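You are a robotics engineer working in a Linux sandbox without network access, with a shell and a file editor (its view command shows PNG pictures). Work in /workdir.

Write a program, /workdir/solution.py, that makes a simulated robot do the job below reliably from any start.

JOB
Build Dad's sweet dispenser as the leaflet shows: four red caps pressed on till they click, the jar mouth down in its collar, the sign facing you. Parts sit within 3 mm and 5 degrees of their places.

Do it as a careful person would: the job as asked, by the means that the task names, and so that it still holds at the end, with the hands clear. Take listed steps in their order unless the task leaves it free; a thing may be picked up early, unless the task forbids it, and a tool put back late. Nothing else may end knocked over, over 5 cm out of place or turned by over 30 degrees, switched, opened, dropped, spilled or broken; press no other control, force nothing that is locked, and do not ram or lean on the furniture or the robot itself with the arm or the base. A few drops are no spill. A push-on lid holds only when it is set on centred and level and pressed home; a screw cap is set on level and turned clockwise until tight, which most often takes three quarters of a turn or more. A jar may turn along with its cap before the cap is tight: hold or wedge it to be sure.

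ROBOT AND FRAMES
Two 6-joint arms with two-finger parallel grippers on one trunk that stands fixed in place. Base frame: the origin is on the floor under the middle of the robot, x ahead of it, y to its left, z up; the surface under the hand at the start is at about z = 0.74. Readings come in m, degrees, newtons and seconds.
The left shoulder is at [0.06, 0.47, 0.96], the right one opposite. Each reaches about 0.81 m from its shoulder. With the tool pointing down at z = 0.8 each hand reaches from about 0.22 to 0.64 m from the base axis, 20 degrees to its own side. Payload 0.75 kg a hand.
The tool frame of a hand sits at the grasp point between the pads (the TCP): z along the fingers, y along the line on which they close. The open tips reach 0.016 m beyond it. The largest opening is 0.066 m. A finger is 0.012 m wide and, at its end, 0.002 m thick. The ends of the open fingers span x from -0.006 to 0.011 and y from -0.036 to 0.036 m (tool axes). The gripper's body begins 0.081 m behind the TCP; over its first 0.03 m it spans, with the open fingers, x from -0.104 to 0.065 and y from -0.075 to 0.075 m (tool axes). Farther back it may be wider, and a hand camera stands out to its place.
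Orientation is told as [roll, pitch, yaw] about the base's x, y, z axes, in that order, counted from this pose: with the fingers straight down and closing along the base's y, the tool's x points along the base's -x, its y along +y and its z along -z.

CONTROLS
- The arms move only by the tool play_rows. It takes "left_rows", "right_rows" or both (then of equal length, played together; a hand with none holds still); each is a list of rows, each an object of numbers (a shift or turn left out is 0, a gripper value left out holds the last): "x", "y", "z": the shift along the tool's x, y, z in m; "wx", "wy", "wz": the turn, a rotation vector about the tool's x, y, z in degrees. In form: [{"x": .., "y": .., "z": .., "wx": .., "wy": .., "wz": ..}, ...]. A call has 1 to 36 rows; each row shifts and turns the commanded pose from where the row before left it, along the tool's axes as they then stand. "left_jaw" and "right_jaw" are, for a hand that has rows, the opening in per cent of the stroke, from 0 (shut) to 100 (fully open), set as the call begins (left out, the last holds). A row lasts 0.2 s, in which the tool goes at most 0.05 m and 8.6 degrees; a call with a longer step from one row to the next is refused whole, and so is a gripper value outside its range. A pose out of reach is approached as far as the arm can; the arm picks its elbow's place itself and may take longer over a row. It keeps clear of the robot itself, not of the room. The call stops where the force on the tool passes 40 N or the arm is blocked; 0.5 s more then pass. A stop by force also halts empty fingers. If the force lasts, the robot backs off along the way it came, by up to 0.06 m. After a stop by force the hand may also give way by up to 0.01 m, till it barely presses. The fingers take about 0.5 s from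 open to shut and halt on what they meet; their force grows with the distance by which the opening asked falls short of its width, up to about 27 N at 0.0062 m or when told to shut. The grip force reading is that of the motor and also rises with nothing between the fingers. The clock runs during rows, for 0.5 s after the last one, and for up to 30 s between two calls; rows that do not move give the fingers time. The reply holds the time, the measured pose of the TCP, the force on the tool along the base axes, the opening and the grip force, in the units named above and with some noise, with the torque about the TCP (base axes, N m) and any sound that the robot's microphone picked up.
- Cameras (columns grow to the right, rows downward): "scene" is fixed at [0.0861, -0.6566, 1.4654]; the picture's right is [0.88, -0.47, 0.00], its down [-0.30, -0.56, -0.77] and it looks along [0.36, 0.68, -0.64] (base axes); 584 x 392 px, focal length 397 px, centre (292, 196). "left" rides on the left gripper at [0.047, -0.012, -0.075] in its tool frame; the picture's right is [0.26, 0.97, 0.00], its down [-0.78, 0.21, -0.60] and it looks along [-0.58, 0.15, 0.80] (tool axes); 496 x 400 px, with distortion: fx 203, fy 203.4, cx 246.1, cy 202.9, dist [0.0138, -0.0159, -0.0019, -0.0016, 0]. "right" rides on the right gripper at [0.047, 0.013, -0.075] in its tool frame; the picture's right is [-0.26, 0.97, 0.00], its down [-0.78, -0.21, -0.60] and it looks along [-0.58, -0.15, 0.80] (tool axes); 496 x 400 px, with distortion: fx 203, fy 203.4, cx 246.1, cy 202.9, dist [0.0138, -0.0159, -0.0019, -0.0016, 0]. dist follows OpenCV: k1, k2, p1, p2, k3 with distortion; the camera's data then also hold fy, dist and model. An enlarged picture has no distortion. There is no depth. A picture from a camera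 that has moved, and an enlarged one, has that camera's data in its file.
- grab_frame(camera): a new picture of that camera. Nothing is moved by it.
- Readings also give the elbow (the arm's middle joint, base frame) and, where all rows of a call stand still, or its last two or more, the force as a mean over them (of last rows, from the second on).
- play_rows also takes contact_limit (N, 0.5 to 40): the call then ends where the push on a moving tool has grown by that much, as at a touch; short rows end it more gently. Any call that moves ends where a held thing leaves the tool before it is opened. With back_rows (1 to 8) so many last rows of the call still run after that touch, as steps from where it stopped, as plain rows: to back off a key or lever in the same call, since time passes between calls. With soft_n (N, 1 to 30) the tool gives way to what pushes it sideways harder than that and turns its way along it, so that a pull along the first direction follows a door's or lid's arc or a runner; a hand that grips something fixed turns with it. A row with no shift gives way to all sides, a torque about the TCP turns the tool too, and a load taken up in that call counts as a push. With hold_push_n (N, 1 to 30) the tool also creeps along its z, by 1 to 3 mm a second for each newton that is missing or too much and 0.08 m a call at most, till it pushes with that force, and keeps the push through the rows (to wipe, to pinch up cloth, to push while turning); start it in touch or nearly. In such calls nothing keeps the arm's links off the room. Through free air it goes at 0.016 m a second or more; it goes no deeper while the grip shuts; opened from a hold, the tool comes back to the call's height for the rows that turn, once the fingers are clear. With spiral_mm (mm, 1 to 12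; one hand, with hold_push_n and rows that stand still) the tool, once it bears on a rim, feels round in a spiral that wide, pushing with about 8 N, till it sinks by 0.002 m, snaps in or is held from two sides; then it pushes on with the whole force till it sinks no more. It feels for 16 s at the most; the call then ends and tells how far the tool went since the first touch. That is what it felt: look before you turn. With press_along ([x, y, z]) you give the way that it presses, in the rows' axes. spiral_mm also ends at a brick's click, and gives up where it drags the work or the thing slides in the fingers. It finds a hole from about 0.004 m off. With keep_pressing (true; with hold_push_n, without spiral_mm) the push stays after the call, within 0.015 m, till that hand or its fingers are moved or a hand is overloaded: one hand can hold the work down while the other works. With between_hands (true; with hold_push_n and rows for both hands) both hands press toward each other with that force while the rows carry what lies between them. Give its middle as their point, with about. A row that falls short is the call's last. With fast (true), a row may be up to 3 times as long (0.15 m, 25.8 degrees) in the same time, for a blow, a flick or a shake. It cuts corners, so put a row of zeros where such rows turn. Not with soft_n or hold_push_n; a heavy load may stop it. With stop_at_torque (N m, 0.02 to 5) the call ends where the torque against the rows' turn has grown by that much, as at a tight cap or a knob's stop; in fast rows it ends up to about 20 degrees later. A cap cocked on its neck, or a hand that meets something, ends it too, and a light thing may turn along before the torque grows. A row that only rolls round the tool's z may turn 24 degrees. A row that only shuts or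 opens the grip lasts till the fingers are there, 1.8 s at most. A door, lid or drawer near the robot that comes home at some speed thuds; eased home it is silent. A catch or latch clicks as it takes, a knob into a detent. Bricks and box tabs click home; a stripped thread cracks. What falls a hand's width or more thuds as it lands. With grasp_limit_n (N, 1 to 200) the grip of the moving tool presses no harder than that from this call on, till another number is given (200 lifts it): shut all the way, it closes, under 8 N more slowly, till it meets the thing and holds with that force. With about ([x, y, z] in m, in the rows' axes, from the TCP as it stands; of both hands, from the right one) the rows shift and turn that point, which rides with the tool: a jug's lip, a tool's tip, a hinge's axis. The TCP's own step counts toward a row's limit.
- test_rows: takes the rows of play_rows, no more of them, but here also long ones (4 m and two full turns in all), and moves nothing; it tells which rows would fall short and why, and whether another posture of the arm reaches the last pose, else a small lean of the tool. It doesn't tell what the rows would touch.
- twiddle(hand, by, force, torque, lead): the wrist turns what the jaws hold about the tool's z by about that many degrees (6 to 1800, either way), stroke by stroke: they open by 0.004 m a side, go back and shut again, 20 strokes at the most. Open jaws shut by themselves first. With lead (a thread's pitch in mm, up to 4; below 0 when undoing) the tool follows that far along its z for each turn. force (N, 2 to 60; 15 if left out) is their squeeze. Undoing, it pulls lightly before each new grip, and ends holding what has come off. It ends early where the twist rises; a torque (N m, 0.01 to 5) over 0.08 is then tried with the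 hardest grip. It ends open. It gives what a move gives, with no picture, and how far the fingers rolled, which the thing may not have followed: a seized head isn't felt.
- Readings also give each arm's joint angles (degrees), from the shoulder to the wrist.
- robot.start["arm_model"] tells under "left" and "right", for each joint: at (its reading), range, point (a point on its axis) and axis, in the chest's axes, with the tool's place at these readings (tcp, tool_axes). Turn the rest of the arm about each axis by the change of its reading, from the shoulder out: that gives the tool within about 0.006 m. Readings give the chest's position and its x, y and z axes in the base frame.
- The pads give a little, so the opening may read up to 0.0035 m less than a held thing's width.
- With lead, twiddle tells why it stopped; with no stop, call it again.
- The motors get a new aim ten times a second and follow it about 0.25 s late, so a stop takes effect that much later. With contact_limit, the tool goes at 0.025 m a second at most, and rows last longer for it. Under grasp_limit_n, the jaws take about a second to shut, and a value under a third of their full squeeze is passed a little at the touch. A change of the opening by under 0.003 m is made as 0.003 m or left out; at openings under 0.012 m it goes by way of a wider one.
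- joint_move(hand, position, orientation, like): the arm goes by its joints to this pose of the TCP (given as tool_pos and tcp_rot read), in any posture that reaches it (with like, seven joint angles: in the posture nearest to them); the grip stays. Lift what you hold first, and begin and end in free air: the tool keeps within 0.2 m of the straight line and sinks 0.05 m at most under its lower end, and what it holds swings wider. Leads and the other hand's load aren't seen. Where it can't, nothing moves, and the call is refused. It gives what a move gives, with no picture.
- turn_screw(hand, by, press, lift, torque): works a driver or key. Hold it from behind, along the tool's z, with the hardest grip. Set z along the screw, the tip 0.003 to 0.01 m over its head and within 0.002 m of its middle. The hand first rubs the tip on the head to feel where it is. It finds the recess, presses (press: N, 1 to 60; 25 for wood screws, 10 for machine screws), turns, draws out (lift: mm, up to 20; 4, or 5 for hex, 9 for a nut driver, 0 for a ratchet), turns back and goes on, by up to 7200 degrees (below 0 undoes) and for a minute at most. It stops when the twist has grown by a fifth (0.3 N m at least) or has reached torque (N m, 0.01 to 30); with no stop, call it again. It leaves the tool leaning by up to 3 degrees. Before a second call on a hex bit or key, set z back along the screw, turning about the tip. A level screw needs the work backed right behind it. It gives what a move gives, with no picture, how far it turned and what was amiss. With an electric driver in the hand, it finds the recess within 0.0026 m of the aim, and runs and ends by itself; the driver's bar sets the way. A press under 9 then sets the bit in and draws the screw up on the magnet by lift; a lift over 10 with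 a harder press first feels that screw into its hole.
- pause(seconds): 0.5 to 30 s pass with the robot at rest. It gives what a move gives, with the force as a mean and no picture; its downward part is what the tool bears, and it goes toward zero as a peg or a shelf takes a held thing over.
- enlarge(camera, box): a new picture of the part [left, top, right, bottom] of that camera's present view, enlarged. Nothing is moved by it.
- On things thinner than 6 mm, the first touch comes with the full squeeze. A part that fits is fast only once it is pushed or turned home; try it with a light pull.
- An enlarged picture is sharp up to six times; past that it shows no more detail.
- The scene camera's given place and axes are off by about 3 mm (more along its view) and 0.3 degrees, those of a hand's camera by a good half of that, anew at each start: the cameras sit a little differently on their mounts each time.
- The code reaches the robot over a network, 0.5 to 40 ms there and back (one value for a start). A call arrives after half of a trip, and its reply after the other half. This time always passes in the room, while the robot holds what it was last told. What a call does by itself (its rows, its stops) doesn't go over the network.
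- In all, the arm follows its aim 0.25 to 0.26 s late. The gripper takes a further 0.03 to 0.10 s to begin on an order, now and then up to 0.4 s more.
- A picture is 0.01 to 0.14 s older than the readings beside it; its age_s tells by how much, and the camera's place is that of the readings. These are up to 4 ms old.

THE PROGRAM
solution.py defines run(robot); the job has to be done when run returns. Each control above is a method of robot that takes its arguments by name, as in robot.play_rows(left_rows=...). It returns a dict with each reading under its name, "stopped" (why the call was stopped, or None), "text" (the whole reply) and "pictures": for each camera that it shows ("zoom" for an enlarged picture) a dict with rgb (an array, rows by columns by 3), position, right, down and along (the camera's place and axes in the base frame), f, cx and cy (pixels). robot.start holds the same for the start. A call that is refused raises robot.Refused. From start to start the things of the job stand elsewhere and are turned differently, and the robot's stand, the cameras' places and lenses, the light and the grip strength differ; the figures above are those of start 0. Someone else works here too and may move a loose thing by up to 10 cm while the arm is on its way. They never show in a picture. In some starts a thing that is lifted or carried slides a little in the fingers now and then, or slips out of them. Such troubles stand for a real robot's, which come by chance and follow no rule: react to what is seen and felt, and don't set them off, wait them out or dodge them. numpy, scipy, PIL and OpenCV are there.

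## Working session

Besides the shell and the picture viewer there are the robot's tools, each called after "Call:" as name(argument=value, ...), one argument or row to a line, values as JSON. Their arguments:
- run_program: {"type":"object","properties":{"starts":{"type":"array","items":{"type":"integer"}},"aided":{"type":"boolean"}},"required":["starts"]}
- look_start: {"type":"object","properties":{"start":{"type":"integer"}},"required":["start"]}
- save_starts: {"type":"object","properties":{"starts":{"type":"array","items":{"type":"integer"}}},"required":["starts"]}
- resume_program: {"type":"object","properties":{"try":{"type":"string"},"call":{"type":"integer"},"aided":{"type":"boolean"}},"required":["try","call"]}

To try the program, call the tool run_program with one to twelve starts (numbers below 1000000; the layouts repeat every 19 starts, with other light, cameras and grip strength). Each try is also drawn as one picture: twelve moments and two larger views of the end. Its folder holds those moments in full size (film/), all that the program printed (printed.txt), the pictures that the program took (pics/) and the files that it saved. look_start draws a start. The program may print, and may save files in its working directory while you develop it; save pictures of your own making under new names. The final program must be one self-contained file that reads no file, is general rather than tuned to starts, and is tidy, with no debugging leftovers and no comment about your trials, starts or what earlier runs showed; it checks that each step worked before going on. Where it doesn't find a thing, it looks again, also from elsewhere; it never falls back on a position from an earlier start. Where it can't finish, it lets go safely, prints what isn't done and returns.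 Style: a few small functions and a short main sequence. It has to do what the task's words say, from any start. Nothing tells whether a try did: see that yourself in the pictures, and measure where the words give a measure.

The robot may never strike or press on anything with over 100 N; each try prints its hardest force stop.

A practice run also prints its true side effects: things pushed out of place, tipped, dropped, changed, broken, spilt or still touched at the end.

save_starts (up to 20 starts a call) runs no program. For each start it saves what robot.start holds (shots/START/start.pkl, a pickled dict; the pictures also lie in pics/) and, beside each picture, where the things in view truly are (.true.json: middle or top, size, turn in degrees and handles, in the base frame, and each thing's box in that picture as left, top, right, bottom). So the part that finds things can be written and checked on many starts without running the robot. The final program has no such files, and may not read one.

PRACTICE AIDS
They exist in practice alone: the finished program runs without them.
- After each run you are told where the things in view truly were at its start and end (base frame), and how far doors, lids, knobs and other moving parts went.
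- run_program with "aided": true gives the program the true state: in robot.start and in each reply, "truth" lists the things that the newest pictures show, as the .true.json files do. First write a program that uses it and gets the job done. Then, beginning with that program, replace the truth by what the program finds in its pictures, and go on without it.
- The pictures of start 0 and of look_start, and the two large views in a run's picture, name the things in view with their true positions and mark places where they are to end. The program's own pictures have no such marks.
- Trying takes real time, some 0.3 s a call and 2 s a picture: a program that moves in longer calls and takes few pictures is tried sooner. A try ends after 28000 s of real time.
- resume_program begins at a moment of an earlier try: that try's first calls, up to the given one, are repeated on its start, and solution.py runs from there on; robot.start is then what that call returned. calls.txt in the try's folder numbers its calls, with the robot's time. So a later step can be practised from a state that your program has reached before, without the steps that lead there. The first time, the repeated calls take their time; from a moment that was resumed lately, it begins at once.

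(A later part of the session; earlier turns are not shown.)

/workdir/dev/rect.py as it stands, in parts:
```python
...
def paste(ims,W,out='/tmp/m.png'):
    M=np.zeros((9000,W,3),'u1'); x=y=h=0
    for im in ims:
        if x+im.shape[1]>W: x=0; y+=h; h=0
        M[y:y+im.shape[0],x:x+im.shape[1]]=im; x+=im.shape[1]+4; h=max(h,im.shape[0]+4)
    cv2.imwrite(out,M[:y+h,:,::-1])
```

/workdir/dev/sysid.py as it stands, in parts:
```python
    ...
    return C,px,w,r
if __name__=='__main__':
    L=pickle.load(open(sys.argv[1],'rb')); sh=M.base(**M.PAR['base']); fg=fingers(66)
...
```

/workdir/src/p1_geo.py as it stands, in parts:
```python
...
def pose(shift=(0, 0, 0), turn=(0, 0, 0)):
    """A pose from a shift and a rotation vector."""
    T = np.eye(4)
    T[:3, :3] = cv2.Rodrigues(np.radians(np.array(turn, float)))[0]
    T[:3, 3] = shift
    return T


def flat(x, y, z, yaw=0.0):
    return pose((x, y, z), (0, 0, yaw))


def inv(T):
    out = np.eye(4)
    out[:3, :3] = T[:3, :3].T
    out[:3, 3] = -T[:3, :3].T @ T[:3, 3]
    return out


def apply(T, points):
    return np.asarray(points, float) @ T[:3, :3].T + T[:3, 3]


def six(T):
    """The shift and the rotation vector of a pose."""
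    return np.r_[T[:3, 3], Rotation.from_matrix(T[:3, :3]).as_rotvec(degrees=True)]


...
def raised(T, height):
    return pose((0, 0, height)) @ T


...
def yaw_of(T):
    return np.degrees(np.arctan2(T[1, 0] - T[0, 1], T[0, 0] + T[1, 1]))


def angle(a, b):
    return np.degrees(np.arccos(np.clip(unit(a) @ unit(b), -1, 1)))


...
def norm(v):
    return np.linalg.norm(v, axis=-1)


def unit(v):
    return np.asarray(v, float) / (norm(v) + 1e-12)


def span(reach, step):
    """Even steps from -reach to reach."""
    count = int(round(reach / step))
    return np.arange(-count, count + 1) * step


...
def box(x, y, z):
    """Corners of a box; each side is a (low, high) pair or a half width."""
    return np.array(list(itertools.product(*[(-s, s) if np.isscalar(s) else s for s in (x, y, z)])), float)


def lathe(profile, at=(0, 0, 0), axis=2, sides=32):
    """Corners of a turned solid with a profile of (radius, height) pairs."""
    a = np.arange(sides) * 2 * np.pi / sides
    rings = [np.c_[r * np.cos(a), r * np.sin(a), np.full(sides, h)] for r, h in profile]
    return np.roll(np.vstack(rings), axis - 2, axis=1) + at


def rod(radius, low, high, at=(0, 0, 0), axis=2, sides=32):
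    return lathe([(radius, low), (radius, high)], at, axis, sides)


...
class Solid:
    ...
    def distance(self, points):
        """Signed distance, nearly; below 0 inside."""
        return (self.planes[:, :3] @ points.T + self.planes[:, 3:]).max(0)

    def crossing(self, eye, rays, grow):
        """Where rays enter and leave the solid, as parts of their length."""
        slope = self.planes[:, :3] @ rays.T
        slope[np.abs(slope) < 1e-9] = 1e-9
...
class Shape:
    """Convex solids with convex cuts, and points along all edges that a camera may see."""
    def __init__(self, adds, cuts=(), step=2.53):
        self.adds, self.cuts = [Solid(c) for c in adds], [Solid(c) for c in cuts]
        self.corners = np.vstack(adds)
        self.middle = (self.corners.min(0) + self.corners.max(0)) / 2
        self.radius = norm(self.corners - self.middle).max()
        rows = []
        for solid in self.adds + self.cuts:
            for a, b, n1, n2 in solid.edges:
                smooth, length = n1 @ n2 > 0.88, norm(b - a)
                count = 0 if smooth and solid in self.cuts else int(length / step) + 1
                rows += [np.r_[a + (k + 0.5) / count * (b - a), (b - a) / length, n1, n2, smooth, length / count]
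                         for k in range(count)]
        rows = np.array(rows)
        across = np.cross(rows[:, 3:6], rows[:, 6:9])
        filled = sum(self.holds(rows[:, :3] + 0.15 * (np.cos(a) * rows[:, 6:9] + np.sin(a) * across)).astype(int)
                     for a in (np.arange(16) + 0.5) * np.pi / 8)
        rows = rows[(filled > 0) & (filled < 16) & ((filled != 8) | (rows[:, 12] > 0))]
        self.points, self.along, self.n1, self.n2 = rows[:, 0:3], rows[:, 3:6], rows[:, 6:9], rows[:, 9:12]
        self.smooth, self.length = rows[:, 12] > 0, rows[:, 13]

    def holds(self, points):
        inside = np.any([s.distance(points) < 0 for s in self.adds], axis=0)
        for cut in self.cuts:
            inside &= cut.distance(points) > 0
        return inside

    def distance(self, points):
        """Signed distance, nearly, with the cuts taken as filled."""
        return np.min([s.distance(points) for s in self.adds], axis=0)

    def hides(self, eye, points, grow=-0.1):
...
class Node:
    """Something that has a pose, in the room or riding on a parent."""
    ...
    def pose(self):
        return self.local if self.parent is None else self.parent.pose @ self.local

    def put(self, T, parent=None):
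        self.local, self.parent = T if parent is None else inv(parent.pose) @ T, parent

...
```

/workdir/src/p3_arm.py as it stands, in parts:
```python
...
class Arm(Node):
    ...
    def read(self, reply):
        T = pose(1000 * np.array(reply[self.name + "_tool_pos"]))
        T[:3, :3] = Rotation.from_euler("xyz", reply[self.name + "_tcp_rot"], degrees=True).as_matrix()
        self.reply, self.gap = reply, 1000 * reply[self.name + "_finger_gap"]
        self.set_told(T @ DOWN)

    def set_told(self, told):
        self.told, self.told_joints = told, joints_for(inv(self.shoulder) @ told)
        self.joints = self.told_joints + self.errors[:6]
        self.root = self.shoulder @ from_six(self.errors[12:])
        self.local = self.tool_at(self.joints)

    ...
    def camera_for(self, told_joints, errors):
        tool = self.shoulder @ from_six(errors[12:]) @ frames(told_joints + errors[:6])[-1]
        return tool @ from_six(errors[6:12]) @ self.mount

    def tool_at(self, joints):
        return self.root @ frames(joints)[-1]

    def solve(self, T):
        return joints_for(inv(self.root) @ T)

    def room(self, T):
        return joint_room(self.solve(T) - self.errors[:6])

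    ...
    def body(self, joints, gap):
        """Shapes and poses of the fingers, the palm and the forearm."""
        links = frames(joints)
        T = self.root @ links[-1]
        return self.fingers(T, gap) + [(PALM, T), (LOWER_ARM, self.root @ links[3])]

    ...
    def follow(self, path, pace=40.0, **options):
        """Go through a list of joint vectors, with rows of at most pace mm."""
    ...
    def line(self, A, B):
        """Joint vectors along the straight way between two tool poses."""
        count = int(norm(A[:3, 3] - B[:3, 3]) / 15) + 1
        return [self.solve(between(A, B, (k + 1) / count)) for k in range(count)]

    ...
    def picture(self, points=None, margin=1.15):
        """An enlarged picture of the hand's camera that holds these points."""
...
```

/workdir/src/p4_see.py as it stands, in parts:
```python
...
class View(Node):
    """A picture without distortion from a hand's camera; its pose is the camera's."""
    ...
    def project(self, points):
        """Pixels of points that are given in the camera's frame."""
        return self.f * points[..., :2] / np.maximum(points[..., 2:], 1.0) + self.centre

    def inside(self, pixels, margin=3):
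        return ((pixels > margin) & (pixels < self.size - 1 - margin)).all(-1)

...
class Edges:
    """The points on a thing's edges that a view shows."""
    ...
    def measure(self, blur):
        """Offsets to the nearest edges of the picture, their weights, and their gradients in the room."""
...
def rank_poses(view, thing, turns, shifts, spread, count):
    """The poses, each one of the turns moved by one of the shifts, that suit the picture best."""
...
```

View /tmp/m.png

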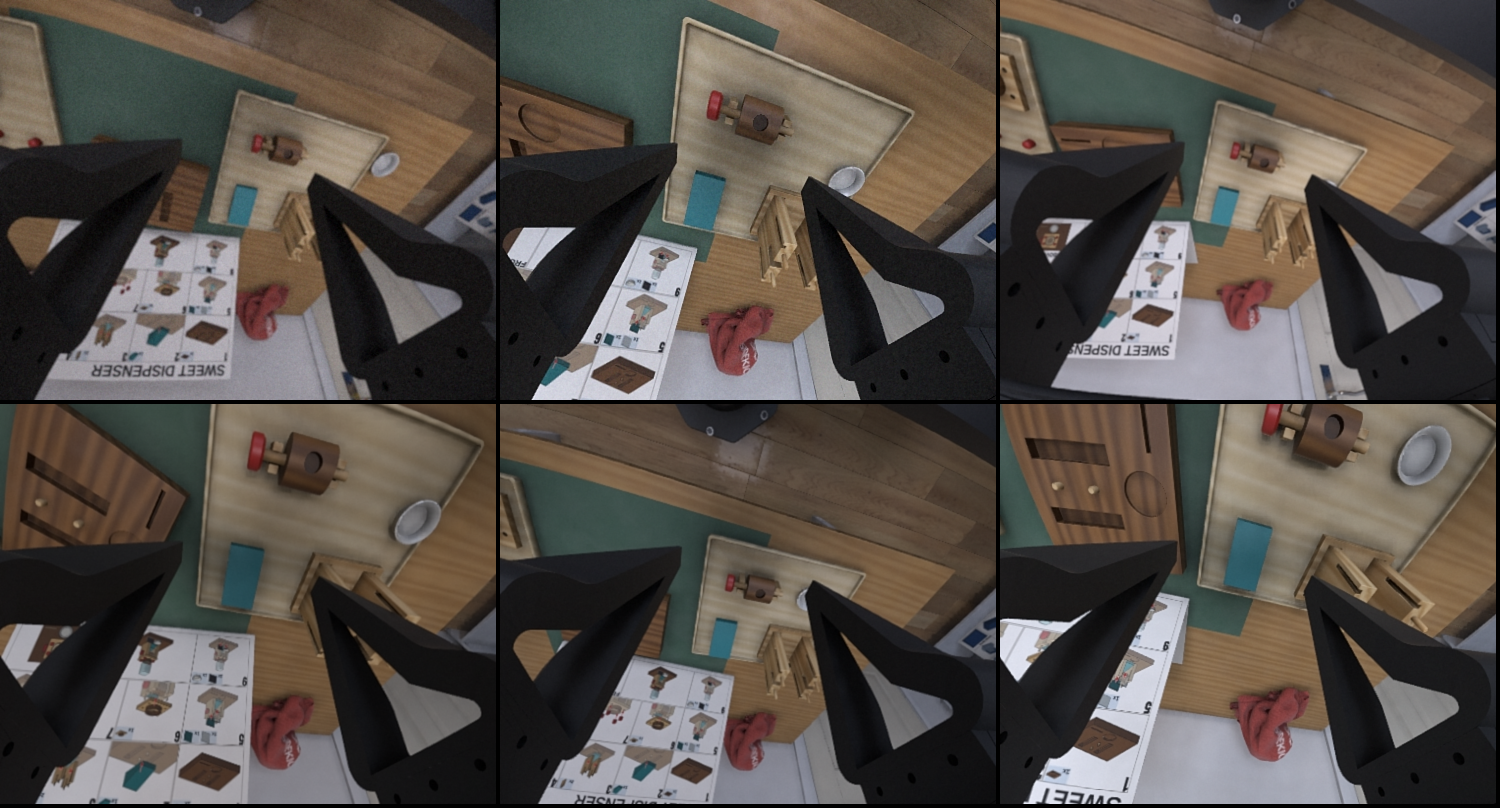

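```bash
cd /workdir/src && python3 - <<'E'
s=open('p1_geo.py').read()
s=s.replace('''        self.smooth, self.length = rows[:, 12] > 0, rows[:, 13]

''','''        self.smooth, self.length = rows[:, 12] > 0, rows[:, 13]
        self.walls = [np.array([p for p in cut.planes if self.backs(cut, p)]) for cut in self.cuts]

    def backs(self, cut, plane):
        """Whether there is material behind this face of a cut."""
        face = cut.corners[np.abs(cut.corners @ plane[:3] + plane[3]) < 0.01]
        return self.holds((0.9 * face + 0.1 * face.mean(0)) + 0.3 * plane[:3]).any()

''')
s=s.replace('''        """Signed distance, nearly, with the cuts taken as filled."""
        return np.min([s.distance(points) for s in self.adds], axis=0)
''','''        """Signed distance, nearly; below 0 inside."""
        distance = np.min([s.distance(points) for s in self.adds], axis=0)
        for walls in self.walls:
            distance = np.maximum(distance, -(walls[:, :3] @ points.T + walls[:, 3:]).max(0))
        return distance
''')
open('p1_geo.py','w').write(s)
E
cat > p2_kit.py <<'E'

# ------------------------------------------------------------------------------------ the kit
# Each part's frame is that of the finished dispenser: x to the right, y to the back, z up.

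TABLE = 740.0
BASE_TOP = TABLE + 28.3
BOTH = (-1, 1)
OAK, PINE, TEAL, RED, GREY = (0.43, -0.37, 0.2), (0.2, -0.35, 0.2), (-0.8, 0.1, 0.4), (1.1, 0.05, 0.45), (0, 0.03, 0.15)


class Kind:
    """What is known of one sort of part."""

    def __init__(self, shape, tint, patches, clear=False):
        self.shape, self.tint, self.patches, self.clear = shape, tint, np.array(patches, float), clear

    def colour(self, rgb):
        """How well each pixel has this kind's tint: (log red/green, log blue/green, tolerance)."""
        if self.tint is None:
            return np.ones(rgb.shape[:2], np.float32)
        logs = np.log(cv2.GaussianBlur(rgb.astype(np.float32), (0, 0), 1.5) + 6)
        off = np.hypot(logs[..., 0] - logs[..., 1] - self.tint[0], logs[..., 2] - logs[..., 1] - self.tint[1])
        return np.exp(-(off / self.tint[2]) ** 4)


class Thing(Node):
    def __init__(self, name, kind):
        super().__init__()
        self.name, self.kind, self.shape = name, kind, kind.shape

    @property
    def corners(self):
        return apply(self.pose, self.shape.corners)

    @property
    def middle(self):
        return apply(self.pose, self.shape.middle)


def peg(radius, tip, low, high, x, y):
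    return lathe([(radius, low), (radius, high - 2.3), (tip, high)], (x, y, 0), sides=16)


BASE = Kind(Shape([box(100, 85, (-28, 0))] + [peg(3.7, 2.9, 0, 9.5, 0, y) for y in (5, 45)],
                  [box((s * 34 - 9.5, s * 34 + 9.5), (-17.5, 67.5), (-14, 0)) for s in BOTH]
                  + [rod(23.8, -4.5, 0, (0, -51.2, 0)), box((40.5, 91.5), (-64.5, -59.5), (-9, 0))]),
            OAK, box(75, 65, (0, 0)))
E
cat > p5_plan.py <<'E'

# ------------------------------------------------------------------------------------ getting about

SIGHT = unit((-0.22, 0, 1))


class Stuck(Exception):
    """A step that cannot be done as planned."""


class Bench:
    """The robot's arms and everything that is known to stand before them."""

    def __init__(self, robot):
        self.arms = [Arm(robot, "left"), Arm(robot, "right")]
        self.base = Thing("base", BASE)
        self.things = [self.base]

    def other(self, arm):
        return self.arms[arm is self.arms[0]]

    def known(self):
        return [t for t in self.things if t.local is not None]

    def obstacles(self, arm, but=()):
        """Shapes and poses of all that the arm has to keep clear of."""
        other = self.other(arm)
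        standing = [(t.shape, t.pose) for t in self.known() if t is not arm.load and t not in but]
        return standing + other.body(other.joints, other.gap)


def clearance(moving, standing, enough=30.0):
    """The least distance between two lists of (shape, pose), and of the first from the table."""
    least = min([enough] + [apply(A, a.corners)[:, 2].min() - TABLE for a, A in moving])
    for (a, A), (b, B) in itertools.product(moving, standing):
        if least > 0 and norm(apply(A, a.middle) - apply(B, b.middle)) - a.radius - b.radius < least:
            T = inv(A) @ B
            for one, points in ((a, apply(T, b.points)), (b, apply(inv(T), a.points))):
                points = points[norm(points - one.middle) < one.radius + least]
                least = min(least, one.distance(points).min()) if len(points) else least
    return least


def swept(arm, joints):
    """The arm's body and its load at these joint angles."""
    load = [(arm.load.shape, arm.tool_at(joints) @ arm.load.local)] if arm.load else []
    return arm.body(joints, arm.gap) + load


def path_is_clear(arm, path, standing, margin):
    for a, b in zip(path, path[1:]):
        count = int(np.abs(b - a) @ [10, 10, 8, 4, 4, 2] / 30) + 1
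        if any(clearance(swept(arm, a + (b - a) * k / count), standing, margin) < margin for k in range(1, count + 1)):
            return False
    return True


def travel(bench, arm, T, pace=40.0):
    """Go to a tool pose by the lowest way that keeps clear of everything."""
    start, end, standing = arm.goal, arm.solve(T), bench.obstacles(arm)
    margin = min(clearance(swept(arm, q), standing, 16) for q in (start, end)) - 1
    ends = [arm.tool_at(start), T]
    for needed in (margin, margin / 2):
        for height in (0, 30, 60, 100, 150, 200, 260):
            level = min(E[2, 3] for E in ends) + height
            vias = [np.clip(arm.solve(raised(E, level - E[2, 3])), JOINT_LOW, JOINT_HIGH) if level > E[2, 3] else arm.solve(E)
                    for E in ends]
            path = [vias[0]] * (level > ends[0][2, 3]) + [vias[1]] * (level > ends[1][2, 3]) + [end]
            if path_is_clear(arm, [start] + path, standing, needed):
                return arm.follow(path, pace)
    raise Stuck("no clear way for the %s arm" % arm.name)


def park(bench, arm):
    T = flat(270, 430 * arm.side, 1120) @ DOWN
    if norm(arm.pose[:3, 3] - T[:3, 3]) > 30:
        travel(bench, arm, T)


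def lookout(arm, point, distance, lean, sideways, roll):
    """The tool pose whose camera sees a point past the fingers, leaning towards the shoulder and sideways."""
    away = point - arm.shoulder[:3, 3]
    T = flat(*point, np.degrees(np.arctan2(away[1], away[0]))) @ pose(turn=(sideways, -lean, 0)) @ DOWN
    T = T @ pose((0, 0, -distance), Z * roll) @ pose(turn=Y * angle(SIGHT, Z))
    return T @ pose(-arm.eye[:3, 3])


def reachable_lookout(arm, point, distance, lean, sideways, roll):
    """The lookout with the least added lean that the arm reaches."""
    tries = [lookout(arm, point, distance, lean + more, sideways, roll) for more in range(0, 45, 5)]
    return next((T for T in tries if arm.room(T) > 6), None)


# ------------------------------------------------------------------------------------ calibration

CALIBRATION_VIEWS = [(20, 0, 0), (10, 20, 70), (40, -10, 80), (15, -25, 10), (35, -20, -70), (5, 5, -85), (35, 25, -10)]


def best_fit(view, thing, poses, spreads, others=(), blurs=(5, 4, 3, 2, 1.5, 1.2, 1.2)):
    """Fit a thing from each of these poses and leave it at the best; gives its agreement."""
    results = []
    for T in poses:
        thing.put(T, thing.parent)
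        results.append((fit([view], [thing], {thing: spreads}, others, blurs)[thing], thing.local))
    agreement, thing.local = max(results, key=lambda r: r[0])
    return agreement


def solve_errors(bench, sightings):
    """Find both arms' errors and the base's place from camera poses seen relative to the base."""
    def misfit(values):
        base, rows = flat(*values[:2], BASE_TOP, values[2]), []
        for arm, told_joints, seen in sightings:
            errors = values[3:].reshape(2, -1)[bench.arms.index(arm)]
            rows.append(six(inv(arm.camera_for(told_joints, errors)) @ base @ seen) / np.repeat([0.6, 0.13], 3))
        return np.r_[np.ravel(rows), values[3:] / np.tile(Arm.ERROR_SPREAD, 2)]

    guess = np.r_[bench.base.pose[:2, 3], yaw_of(bench.base.pose), bench.arms[0].errors, bench.arms[1].errors]
    values = least_squares(misfit, guess, loss="soft_l1", f_scale=2.0, max_nfev=25).x
    bench.base.put(flat(*values[:2], BASE_TOP, values[2]))
    for arm, errors in zip(bench.arms, values[3:].reshape(2, -1)):
        arm.goal = arm.goal + errors[:6] - arm.errors[:6]
        arm.errors = errors
        arm.set_told(arm.told)
    return np.abs(misfit(values)[:6 * len(sightings)]).reshape(-1, 6).max(1)


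def grid(reach, step):
    return np.array([(x, y, 0) for x in span(reach, step) for y in span(reach, step)], float)


def spot_base(bench, arm):
    """Find the base from high up, before the arm's errors are known."""
    for x, y, roll in ((480, -20, 0), (480, -20, 60), (480, -120, -50), (480, 80, 20)):
        travel(bench, arm, reachable_lookout(arm, np.array([x, y, BASE_TOP]), 400, 20, 0, roll))
        view = arm.picture(box((x - 240, x + 240), (y - 240, y + 240), (BASE_TOP, BASE_TOP)), 1.0)
        turns = [flat(x, y, BASE_TOP, yaw) for yaw in range(0, 360, 6)]
        poses = [T for _, T in rank_poses(view, bench.base, turns, grid(210, 6), 4, 6)]
        if best_fit(view, bench.base, poses, (20, 20, 15, 4, 4, 5)) > 0.6:
            return view
        bench.base.local = None
    raise Stuck("the base is not to be seen")


def sight_base(bench, arm, reach):
    """The view of the base from where the arm stands, and the camera's pose relative to it, or None."""
    base, expected = bench.base, bench.base.pose
    view = arm.picture(base.corners, 1.1 + reach / 100)
    turns = [expected @ pose(turn=Z * yaw) for yaw in span(reach / 6, 2.5)]
    poses = [T for _, T in rank_poses(view, base, turns, grid(reach, 2.5), 3, 3)]
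    agreement = best_fit(view, base, poses, (20, 20, 20, 5, 5, 5))
    seen = inv(base.pose) @ view.pose
    base.put(expected)
    return (arm, view.told_joints, seen) if agreement > 0.7 else None


def calibrate(bench):
    """Look at the base from several sides with each hand, and work out the errors of the arms' readings."""
    for arm in bench.arms:
        park(bench, arm)
    view = spot_base(bench, bench.arms[0])
    sightings = [(bench.arms[0], view.told_joints, inv(bench.base.pose) @ view.pose)]
    solve_errors(bench, sightings)
    for arm in bench.arms:
        for lean, sideways, roll in CALIBRATION_VIEWS:
            T = reachable_lookout(arm, bench.base.middle, 270, lean, sideways, roll)
            if T is not None:
                travel(bench, arm, T)
                sighting = sight_base(bench, arm, 50 if sum(s[0] is arm for s in sightings) < 2 else 20)
                if sighting:
                    sightings.append(sighting)
                    misfits = solve_errors(bench, sightings)
        park(bench, arm)
    return misfits
E
cat > /workdir/build.py <<'E'
import glob,sys
src=''.join(open(f).read()+('\n' if i<0 else '') for i,f in enumerate(sorted(glob.glob('/workdir/src/p*.py'))))
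open('/workdir/dev/core.py','w').write(src)
if 'final' in sys.argv: open('/workdir/solution.py','w').write(src)
print(src.count('\n'),'lines')
E
cat > /workdir/dev/harness.py <<'E'
import pickle,time,os,sys,traceback
import numpy as np, cv2
import core
from core import *
np.set_printoptions(precision=1,suppress=True,linewidth=200)
class Rec:
    def __init__(s,robot):
        s.robot=robot; s.start=robot.start; s.Refused=robot.Refused; s.n=0; s.truth={}; s.note(robot.start); s.log=[]
    def note(s,r):
        tr=r.get('truth')
        if tr: s.truth=tr['things'] if isinstance(tr,dict) else tr
    def __getattr__(s,n):
        if n.startswith('__'): raise AttributeError(n)
        def f(**k):
            r=getattr(s.robot,n)(**k); s.n+=1; s.note(r); return r
        return f
_log=None
def log(*a):
    global _log
    if _log is None or _log.name!=os.path.abspath('log.txt'): _log=open(os.path.abspath('log.txt'),'a')
    print(*a,file=_log,flush=True)
def overlay(view,things,others=None,scale=1):
    im=cv2.resize(np.clip(255*(view.rgb/255.)**.8,0,255).astype('u1'),None,fx=scale,fy=scale,interpolation=cv2.INTER_CUBIC)
    for t in things:
        e=Edges(view,t,others or things)
        if len(e.ids)<5: continue
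        e.measure(1.2)
        for p,a in zip(e.pixels,e.merit): cv2.circle(im,tuple(np.round((p+0.5)*scale*16-8).astype(int)),9,(0,255,0) if a>0.2 else (255,0,255),-1,cv2.LINE_AA,4)
    return im
E
cat > /workdir/solution.py <<'E'
import sys; sys.path.insert(0,'/workdir/dev')
from harness import *
def run(robot):
    R=Rec(robot); b=Bench(R); t0=time.process_time()
    m=calibrate(b); print(m,six(b.base.pose),'cpu',round(time.process_time()-t0))
    for a in b.arms: log(a.errors)
    out=[]
    def shot(a,pts,tag):
        v=a.picture(pts); out.append(dict(tag=tag,arm=a.name,rgb=v.rgb,f=v.f,centre=v.centre,pose=v.pose,fingers=[T for _,T in v.fingers],truth=R.truth,tool=a.pose,gap=a.gap))
    tr={t['name']:t for t in R.truth}
    for a,y in zip(b.arms,(260,-320)):
        travel(b,a,reachable_lookout(a,np.array([450,y,750]),420,10,0,0)); shot(a,box((180,720),(y-260,y+260),(750,750)),'wide')
        t=[t for t in R.truth if ('wood' if a.side>0 else 'fittings') in t['name'] and 'tray' in t['name']][0]; c=np.array(t['centre'])*1000
        for k,(lean,side,roll) in enumerate([(25,0,0),(15,25*a.side,40),(20,-30*a.side,-40)]):
            T=reachable_lookout(a,c,330,lean,side,roll); travel(b,a,T); shot(a,box(160,160,(0,60))+c,'tray%d'%k)
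            shot(a,box((20,150),140,(0,60))+c,'back%d'%k); shot(a,box((-150,20),140,(0,40))+c,'front%d'%k)
        a.jaw(0); shot(a,apply(a.pose,box(20,20,(-10,16))),'tips'); a.jaw(66)
        park(b,a)
    pickle.dump((out,b.base.pose),open('survey.pkl','wb'))
E
cd /workdir; python3 build.py; cd dev; time python3 -c "
import core; print(len(core.BASE.shape.points),len(core.PALM.points),[len(w) for w in core.BASE.shape.walls])"
```

```text
783 lines
1484 236 [5, 5, 33, 5]
real	0m1.023s
user	0m0.563s
sys	0m0.136s
```

Call:
run_program(
  starts=[1,9],
  aided=true,
)

```text
start 1: the program crashed; ended at 0 s after 0 calls; force stops 0; side effects: none; picture: runs/014_start1/film.png
truly, at the start (base frame, m): oak dispenser base middle [0.553, 0.0, 0.759], turned -90.0 degrees; sweet chute middle [0.545, 0.225, 0.765], turned -90.0 degrees; grooved side board middle [0.545, 0.34, 0.816], turned -90.0 degrees; grooved side board middle [0.545, 0.41, 0.816], turned -90.0 degrees; dosing drum middle [0.399, 0.257, 0.773], turned -90.0 degrees; dispenser panel middle [0.58, -0.27, 0.78], turned -90.0 degrees; acrylic pane middle [0.58, -0.362, 0.78], turned -90.0 degrees; collared top plate middle [0.402, -0.218, 0.759], turned 30.0 degrees; upturned glass jar middle [0.419, -0.362, 0.793], turned -16.0 degrees; sweet dish middle [0.383, 0.409, 0.755], turned -122.0 degrees; chalkboard sign middle [0.58, -0.178, 0.773], turned -90.0 degrees; dowel cap middle [0.51, -0.162, 0.754], turned -90.0 degrees; dowel cap middle [0.483, -0.322, 0.754], turned -179.0 degrees; dowel cap middle [0.51, -0.222, 0.754], turned -90.0 degrees; dowel cap middle [0.51, -0.282, 0.754], turned -90.0 degrees; fittings tray middle [0.475, -0.27, 0.751], turned -90.0 degrees
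truly, at the end (base frame, m): oak dispenser base middle [0.553, 0.0, 0.759], turned -90.0 degrees; sweet chute middle [0.545, 0.225, 0.765], turned -90.0 degrees; grooved side board middle [0.545, 0.34, 0.816], turned -90.0 degrees; grooved side board middle [0.545, 0.41, 0.816], turned -90.0 degrees; dosing drum middle [0.399, 0.257, 0.773], turned -90.0 degrees; dispenser panel middle [0.58, -0.27, 0.78], turned -90.0 degrees; acrylic pane middle [0.58, -0.362, 0.78], turned -90.0 degrees; collared top plate middle [0.402, -0.218, 0.759], turned 30.0 degrees; upturned glass jar middle [0.419, -0.362, 0.793], turned -16.0 degrees; sweet dish middle [0.383, 0.409, 0.755], turned -122.0 degrees; chalkboard sign middle [0.58, -0.178, 0.773], turned -90.0 degrees; dowel cap middle [0.51, -0.162, 0.754], turned -90.0 degrees; dowel cap middle [0.483, -0.322, 0.754], turned -179.0 degrees; dowel cap middle [0.51, -0.222, 0.754], turned -90.0 degrees; dowel cap middle [0.51, -0.282, 0.754], turned -90.0 degrees; fittings tray middle [0.475, -0.27, 0.751], turned -90.0 degrees
Traceback (most recent call last):
  File "solution.py", line 5, in run
    m=calibrate(b); print(m,six(b.base.pose),'cpu',round(time.process_time()-t0))
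  File "/workdir/dev/core.py", line 769, in calibrate
    park(bench, arm)
    ~~~~^^^^^^^^^^^^
  File "/workdir/dev/core.py", line 686, in park
    travel(bench, arm, T)
    ~~~~~~^^^^^^^^^^^^^^^
  File "/workdir/dev/core.py", line 677, in travel
    path = [vias[0]] * (level > ends[0][2, 3]) + [vias[1]] * (level > ends[1][2, 3]) + [end]
           ~~~~~~~~~~^~~~~~~~~~~~~~~~~~~~~~~~~
TypeError: can't multiply sequence by non-int of type 'numpy.bool'

start 9: the program crashed; ended at 0 s after 0 calls; force stops 0; side effects: none; picture: runs/014_start9/film.png
truly, at the start (base frame, m): oak dispenser base middle [0.462, -0.076, 0.759], turned 156.0 degrees; sweet chute middle [0.495, 0.125, 0.765], turned -90.0 degrees; grooved side board middle [0.495, 0.24, 0.816], turned -90.0 degrees; grooved side board middle [0.495, 0.31, 0.816], turned -90.0 degrees; dosing drum middle [0.349, 0.158, 0.773], turned -90.0 degrees; dispenser panel middle [0.53, -0.37, 0.78], turned -90.0 degrees; acrylic pane middle [0.53, -0.462, 0.78], turned -90.0 degrees; collared top plate middle [0.353, -0.302, 0.759], turned 81.0 degrees; upturned glass jar middle [0.322, -0.462, 0.793], turned -161.0 degrees; sweet dish middle [0.376, 0.33, 0.755], turned -33.0 degrees; chalkboard sign middle [0.53, -0.278, 0.773], turned -90.0 degrees; dowel cap middle [0.46, -0.262, 0.754], turned -90.0 degrees; dowel cap middle [0.405, -0.422, 0.754], turned -123.0 degrees; dowel cap middle [0.46, -0.322, 0.754], turned -90.0 degrees; dowel cap middle [0.43, -0.381, 0.754], turned -69.0 degrees; woodwork tray middle [0.425, 0.21, 0.759], turned -90.0 degrees
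truly, at the end (base frame, m): oak dispenser base middle [0.462, -0.076, 0.759], turned 156.0 degrees; sweet chute middle [0.495, 0.125, 0.765], turned -90.0 degrees; grooved side board middle [0.495, 0.24, 0.816], turned -90.0 degrees; grooved side board middle [0.495, 0.31, 0.816], turned -90.0 degrees; dosing drum middle [0.349, 0.158, 0.773], turned -90.0 degrees; dispenser panel middle [0.53, -0.37, 0.78], turned -90.0 degrees; acrylic pane middle [0.53, -0.462, 0.78], turned -90.0 degrees; collared top plate middle [0.353, -0.302, 0.759], turned 81.0 degrees; upturned glass jar middle [0.322, -0.462, 0.793], turned -161.0 degrees; sweet dish middle [0.376, 0.33, 0.755], turned -33.0 degrees; chalkboard sign middle [0.53, -0.278, 0.773], turned -90.0 degrees; dowel cap middle [0.46, -0.262, 0.754], turned -90.0 degrees; dowel cap middle [0.405, -0.422, 0.754], turned -123.0 degrees; dowel cap middle [0.46, -0.322, 0.754], turned -90.0 degrees; dowel cap middle [0.43, -0.381, 0.754], turned -69.0 degrees; woodwork tray middle [0.425, 0.21, 0.759], turned -90.0 degrees
Traceback (most recent call last):
  File "solution.py", line 5, in run
    m=calibrate(b); print(m,six(b.base.pose),'cpu',round(time.process_time()-t0))
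  File "/workdir/dev/core.py", line 769, in calibrate
    park(bench, arm)
    ~~~~^^^^^^^^^^^^
  File "/workdir/dev/core.py", line 686, in park
    travel(bench, arm, T)
    ~~~~~~^^^^^^^^^^^^^^^
  File "/workdir/dev/core.py", line 677, in travel
    path = [vias[0]] * (level > ends[0][2, 3]) + [vias[1]] * (level > ends[1][2, 3]) + [end]
           ~~~~~~~~~~^~~~~~~~~~~~~~~~~~~~~~~~~
TypeError: can't multiply sequence by non-int of type 'numpy.bool'
```

```bash
cd /workdir/src && python3 - <<'E'
s=open('p5_plan.py').read()
a=s.index("            vias = [np.clip"); b=s.index("            if path_is_clear")
s=s[:a]+'''            vias = [arm.solve(raised(E, level - E[2, 3])) for E in ends if level > E[2, 3]]
            path = [np.clip(via, JOINT_LOW, JOINT_HIGH) for via in vias] + [end]
'''+s[b:]
open('p5_plan.py','w').write(s)
E
cd /workdir; python3 build.py; cat > dev/dry.py <<'E'
# crash catcher: kinematic fake robot with stored pictures
import sys,pickle; sys.path.insert(0,'/workdir/dev')
from harness import *
class Fake:
    class Refused(Exception): pass
    def __init__(s,n):
        s.start=pickle.load(open(f'/workdir/shots/{n}/start.pkl','rb')); s.r=dict(s.start); s.calls=0
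        s.a={h:Arm(s,h) for h in('left','right')}; s.T={h:a.told for h,a in s.a.items()}
    def play_rows(s,**k):
        s.calls+=1
        for h in s.T:
            for w in k.get(h+'_rows',[]):
                assert norm([w[a] for a in'xyz'])<=.05 and norm([w['w'+a] for a in'xyz'])<=8.6
                s.T[h]=s.T[h]@pose([1000*w[a] for a in'xyz'],[w['w'+a] for a in'xyz'])
            s.r[h+'_tool_pos']=s.T[h][:3,3]/1000; s.r[h+'_tcp_rot']=Rotation.from_matrix((s.T[h]@DOWN)[:3,:3]).as_euler('xyz',degrees=True)
            if h+'_jaw' in k: s.r[h+'_finger_gap']=k[h+'_jaw']*.00066
        s.r['stopped']=None; return dict(s.r)
    def enlarge(s,camera,box):
        C=s.T[camera]@s.a[camera].mount; p=dict(s.start['pictures'][camera]); z=496/(box[2]-box[0])
        p.update(position=C[:3,3]/1000,right=C[:3,0],down=C[:3,1],along=C[:3,2],f=203*z,cx=(p['cx']-box[0])*z,cy=(p['cy']-box[1])*z); return dict(pictures=dict(zoom=p))
if __name__=='__main__':
    b=Bench(Fake(1)); bf=core.best_fit; core.best_fit=lambda v,t,*a,**k:(bf(v,t,*a,**k),t.put(flat(553,0,768.3,-90)),.9)[2]
    t=time.time(); print(calibrate(b),time.time()-t)
E
cd /tmp; python3 /workdir/dev/dry.py
```

```text
782 lines
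[0. 0. 0. 0. 0. 0. 0. 0. 0. 0. 0. 0. 0. 0. 0.] 9.524358034133911
```

Call:
run_program(
  starts=[1,9],
  aided=true,
)

```text
start 1: the program ran to its end; ended at 90 s after 70 calls; force stops 0; side effects: none; picture: runs/015_start1/film.png
truly, at the start (base frame, m): oak dispenser base middle [0.553, 0.0, 0.759], turned -90.0 degrees; sweet chute middle [0.545, 0.225, 0.765], turned -90.0 degrees; grooved side board middle [0.545, 0.34, 0.816], turned -90.0 degrees; grooved side board middle [0.545, 0.41, 0.816], turned -90.0 degrees; dosing drum middle [0.399, 0.257, 0.773], turned -90.0 degrees; dispenser panel middle [0.58, -0.27, 0.78], turned -90.0 degrees; acrylic pane middle [0.58, -0.362, 0.78], turned -90.0 degrees; collared top plate middle [0.402, -0.218, 0.759], turned 30.0 degrees; upturned glass jar middle [0.419, -0.362, 0.793], turned -16.0 degrees; sweet dish middle [0.383, 0.409, 0.755], turned -122.0 degrees; chalkboard sign middle [0.58, -0.178, 0.773], turned -90.0 degrees; dowel cap middle [0.51, -0.162, 0.754], turned -90.0 degrees; dowel cap middle [0.483, -0.322, 0.754], turned -179.0 degrees; dowel cap middle [0.51, -0.222, 0.754], turned -90.0 degrees; dowel cap middle [0.51, -0.282, 0.754], turned -90.0 degrees; fittings tray middle [0.475, -0.27, 0.751], turned -90.0 degrees
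truly, at the end (base frame, m): oak dispenser base middle [0.553, 0.0, 0.759], turned -90.0 degrees; sweet chute middle [0.545, 0.225, 0.765], turned -90.0 degrees; grooved side board middle [0.545, 0.34, 0.816], turned -90.0 degrees; grooved side board middle [0.545, 0.41, 0.816], turned -90.0 degrees; dosing drum middle [0.399, 0.257, 0.773], turned -90.0 degrees; dispenser panel middle [0.58, -0.27, 0.78], turned -90.0 degrees; acrylic pane middle [0.58, -0.362, 0.78], turned -90.0 degrees; collared top plate middle [0.402, -0.218, 0.759], turned 30.0 degrees; upturned glass jar middle [0.419, -0.362, 0.793], turned -16.0 degrees; sweet dish middle [0.383, 0.409, 0.755], turned -122.0 degrees; chalkboard sign middle [0.58, -0.178, 0.773], turned -90.0 degrees; dowel cap middle [0.51, -0.162, 0.754], turned -90.0 degrees; dowel cap middle [0.483, -0.322, 0.754], turned -179.0 degrees; dowel cap middle [0.51, -0.222, 0.754], turned -90.0 degrees; dowel cap middle [0.51, -0.282, 0.754], turned -90.0 degrees; woodwork tray middle [0.475, 0.31, 0.759], turned -90.0 degrees
[1.3 6.3 1.  1.1 2.5 1.2 0.9 1.9 1.3 0.8 0.4 1.2 0.7 0.8 1. ] [557.7  -1.4 768.3  -0.   -0.  -90.2] cpu 14

start 9: the program ran to its end; ended at 87 s after 68 calls; force stops 0; side effects: none; picture: runs/015_start9/film.png
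truly, at the start (base frame, m): oak dispenser base middle [0.462, -0.076, 0.759], turned 156.0 degrees; sweet chute middle [0.495, 0.125, 0.765], turned -90.0 degrees; grooved side board middle [0.495, 0.24, 0.816], turned -90.0 degrees; grooved side board middle [0.495, 0.31, 0.816], turned -90.0 degrees; dosing drum middle [0.349, 0.158, 0.773], turned -90.0 degrees; dispenser panel middle [0.53, -0.37, 0.78], turned -90.0 degrees; acrylic pane middle [0.53, -0.462, 0.78], turned -90.0 degrees; collared top plate middle [0.353, -0.302, 0.759], turned 81.0 degrees; upturned glass jar middle [0.322, -0.462, 0.793], turned -161.0 degrees; sweet dish middle [0.376, 0.33, 0.755], turned -33.0 degrees; chalkboard sign middle [0.53, -0.278, 0.773], turned -90.0 degrees; dowel cap middle [0.46, -0.262, 0.754], turned -90.0 degrees; dowel cap middle [0.405, -0.422, 0.754], turned -123.0 degrees; dowel cap middle [0.46, -0.322, 0.754], turned -90.0 degrees; dowel cap middle [0.43, -0.381, 0.754], turned -69.0 degrees; woodwork tray middle [0.425, 0.21, 0.759], turned -90.0 degrees
truly, at the end (base frame, m): oak dispenser base middle [0.462, -0.076, 0.759], turned 156.0 degrees; sweet chute middle [0.495, 0.125, 0.765], turned -90.0 degrees; grooved side board middle [0.495, 0.24, 0.816], turned -90.0 degrees; grooved side board middle [0.495, 0.31, 0.816], turned -90.0 degrees; dosing drum middle [0.349, 0.158, 0.773], turned -90.0 degrees; dispenser panel middle [0.53, -0.37, 0.78], turned -90.0 degrees; acrylic pane middle [0.53, -0.462, 0.78], turned -90.0 degrees; collared top plate middle [0.353, -0.302, 0.759], turned 81.0 degrees; upturned glass jar middle [0.322, -0.462, 0.793], turned -161.0 degrees; sweet dish middle [0.376, 0.33, 0.755], turned -33.0 degrees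; chalkboard sign middle [0.53, -0.278, 0.773], turned -90.0 degrees; dowel cap middle [0.46, -0.262, 0.754], turned -90.0 degrees; dowel cap middle [0.405, -0.422, 0.754], turned -123.0 degrees; dowel cap middle [0.46, -0.322, 0.754], turned -90.0 degrees; dowel cap middle [0.43, -0.381, 0.754], turned -69.0 degrees; fittings tray middle [0.425, -0.37, 0.751], turned -90.0 degrees
[13.6  0.8  1.2  3.1  1.7  0.6  2.2  2.7  0.7  1.   1.4  0.9  0.8  0.8] [464.5 -75.8 768.3   0.    0.  155.7] cpu 14
```

```bash
cd /workdir; cat runs/015_*/log.txt; python3 - <<'E'
import pickle,sys,numpy as np,cv2
sys.path.insert(0,'dev')
from rect import paste
out,B=pickle.load(open('runs/015_start1/survey.pkl','rb'))
g=lambda im:np.clip(255*(im/255.)**.8,0,255).astype('u1')
paste([g(o['rgb']) for o in out if o['tag'] in('wide','tray0','back0','back1','back2','front0')],1500)
E
```

```text
[ 0.3 -0.2 -0.4 -0.8 -1.3  1.5 -2.3 -0.1 -1.8  0.1 -0.2  0.   0.6 -0.3  4.4  0.1  0.9  0. ]
[ 0.3  0.2 -0.2 -1.  -1.9  2.7  0.6  0.7 -1.   0.4 -0.1  0.  -0.6  0.3  2.8 -0.3  0.2  0. ]
[-0.1  0.1 -0.6  0.4 -0.6  2.4 -1.4 -1.5  0.8  0.1  0.1  0.   0.4 -1.2  1.5  0.4  0.2 -0. ]
[ 0.6 -0.4 -0.1 -1.4 -1.   3.2  1.4 -1.6  0.9 -0.3  0.1  0.  -0.4  1.2 -1.4 -0.5  0.1  0. ]
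```

View /tmp/m.png

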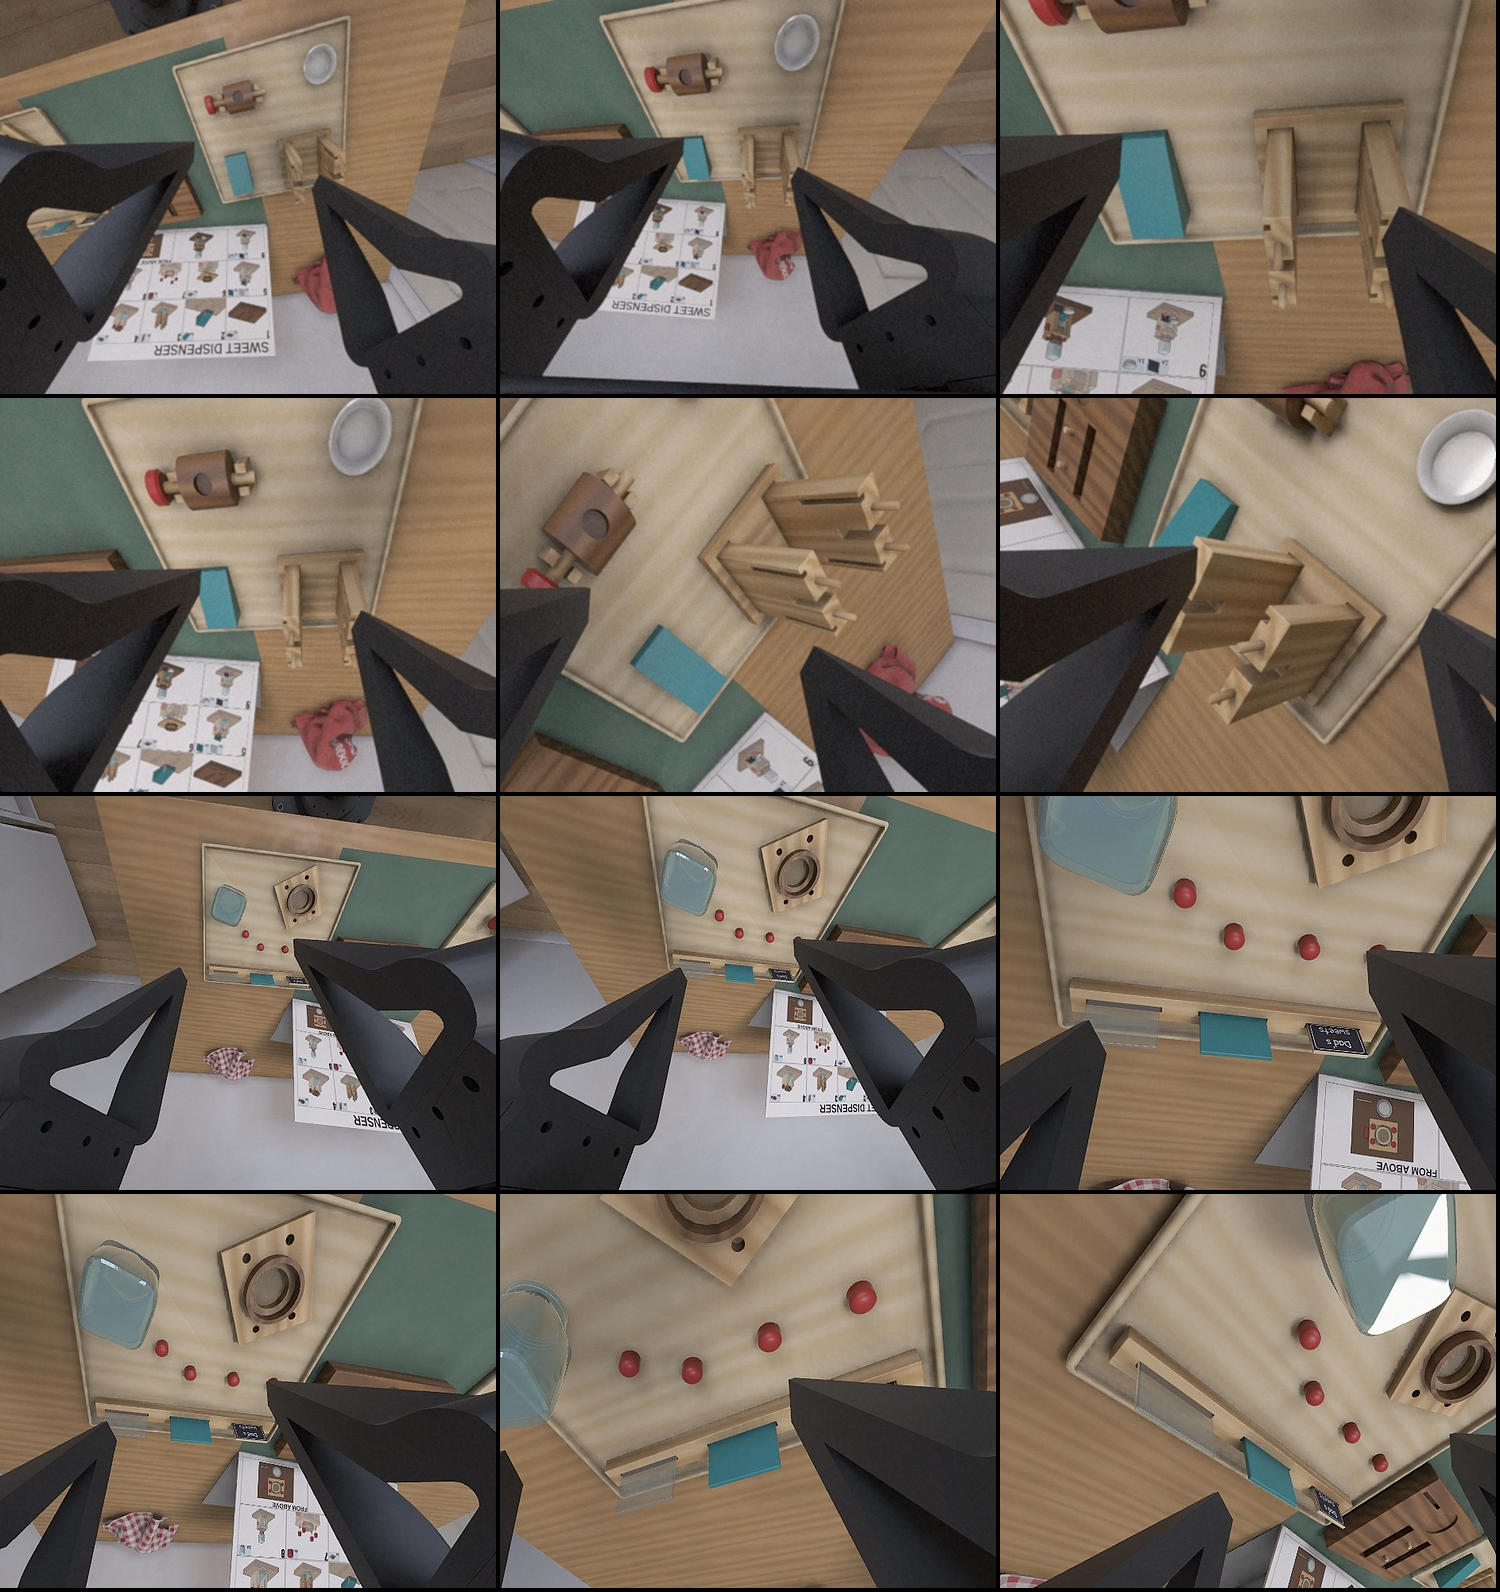

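```bash
cd /workdir; cat > dev/rect2.py <<'E'
import pickle,sys; sys.path.insert(0,'/workdir/dev')
from harness import *
from rect import paste
def load(fn):
    out,B=pickle.load(open(fn,'rb')); V=[]
    for o in out:
        v=View.__new__(View); Node.__init__(v,o['pose']); v.rgb,v.f,v.centre=o['rgb'],o['f'],o['centre']; v.size=np.array(v.rgb.shape[1::-1])
        v.fingers=[(FINGERS[s],T) for s,T in zip((-1,1),o['fingers'])]; v.tone=cv2.GaussianBlur(np.sqrt(v.rgb.astype('f4'))*16,(0,0),.8)
        v.tag,v.hand,v.truth,v.tool,v.gap=o['tag'],o['arm'],o['truth'],o['tool'],o['gap']; V.append(v)
    return V,B
def rectify(v,T,ur,vr,s=3,grid=20):
    us=np.arange(ur[0],ur[1],1/s); vs=np.arange(vr[1],vr[0],-1/s); P=np.stack(np.broadcast_arrays(us[None],vs[:,None],0.),-1)
    px=v.project(apply(inv(v.pose)@T,P)).astype('f4'); im=cv2.remap(v.rgb,px[...,0],px[...,1],cv2.INTER_CUBIC); im=np.clip(255*(im/255.)**.8,0,255).astype('u1'); ov=im.copy()
    for u in range(int(np.ceil(ur[0]/grid))*grid,int(ur[1]),grid):
        x=int((u-ur[0])*s); cv2.line(ov,(x,0),(x,im.shape[0]),(0,0,255),1)
        for i in(im,ov): cv2.putText(i,str(u),(x,10),0,0.33,(255,255,255))
    for w in range(int(np.ceil(vr[0]/grid))*grid,int(vr[1]),grid):
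        y=int((vr[1]-w)*s); cv2.line(ov,(0,y),(im.shape[1],y),(0,0,255),1)
        for i in(im,ov): cv2.putText(i,str(w),(0,y),0,0.33,(255,255,255))
    return cv2.addWeighted(im,.75,ov,.25,0)
E
python3 - <<'E'
import sys; sys.path.insert(0,'/workdir/dev')
from rect2 import *
V,B=load('/workdir/runs/015_start1/survey.pkl'); g=lambda h,t:[v for v in V if v.hand==h and v.tag==t][0]
L=flat(475+4.7,310-1.4,762,-90); R=flat(475+4.7,-270-1.4,762,-90)
paste([rectify(g('left','tray1'),L,(-170,170),(-165,165),2.15),rectify(g('right','tray0'),R,(-170,170),(-165,165),2.15),
 rectify(g('left','back1'),L,(-150,10),(0,140),3,10),rectify(g('left','front0'),raised(L,14),(-10,130),(-115,-35),3.5,10),rectify(g('left','front2'),raised(L,14),(-10,130),(-115,-35),3.5,10),rectify(g('right','back0'),R,(-150,150),(70,140),4.5,10)],1500)
E
```

```text
(no output)
```

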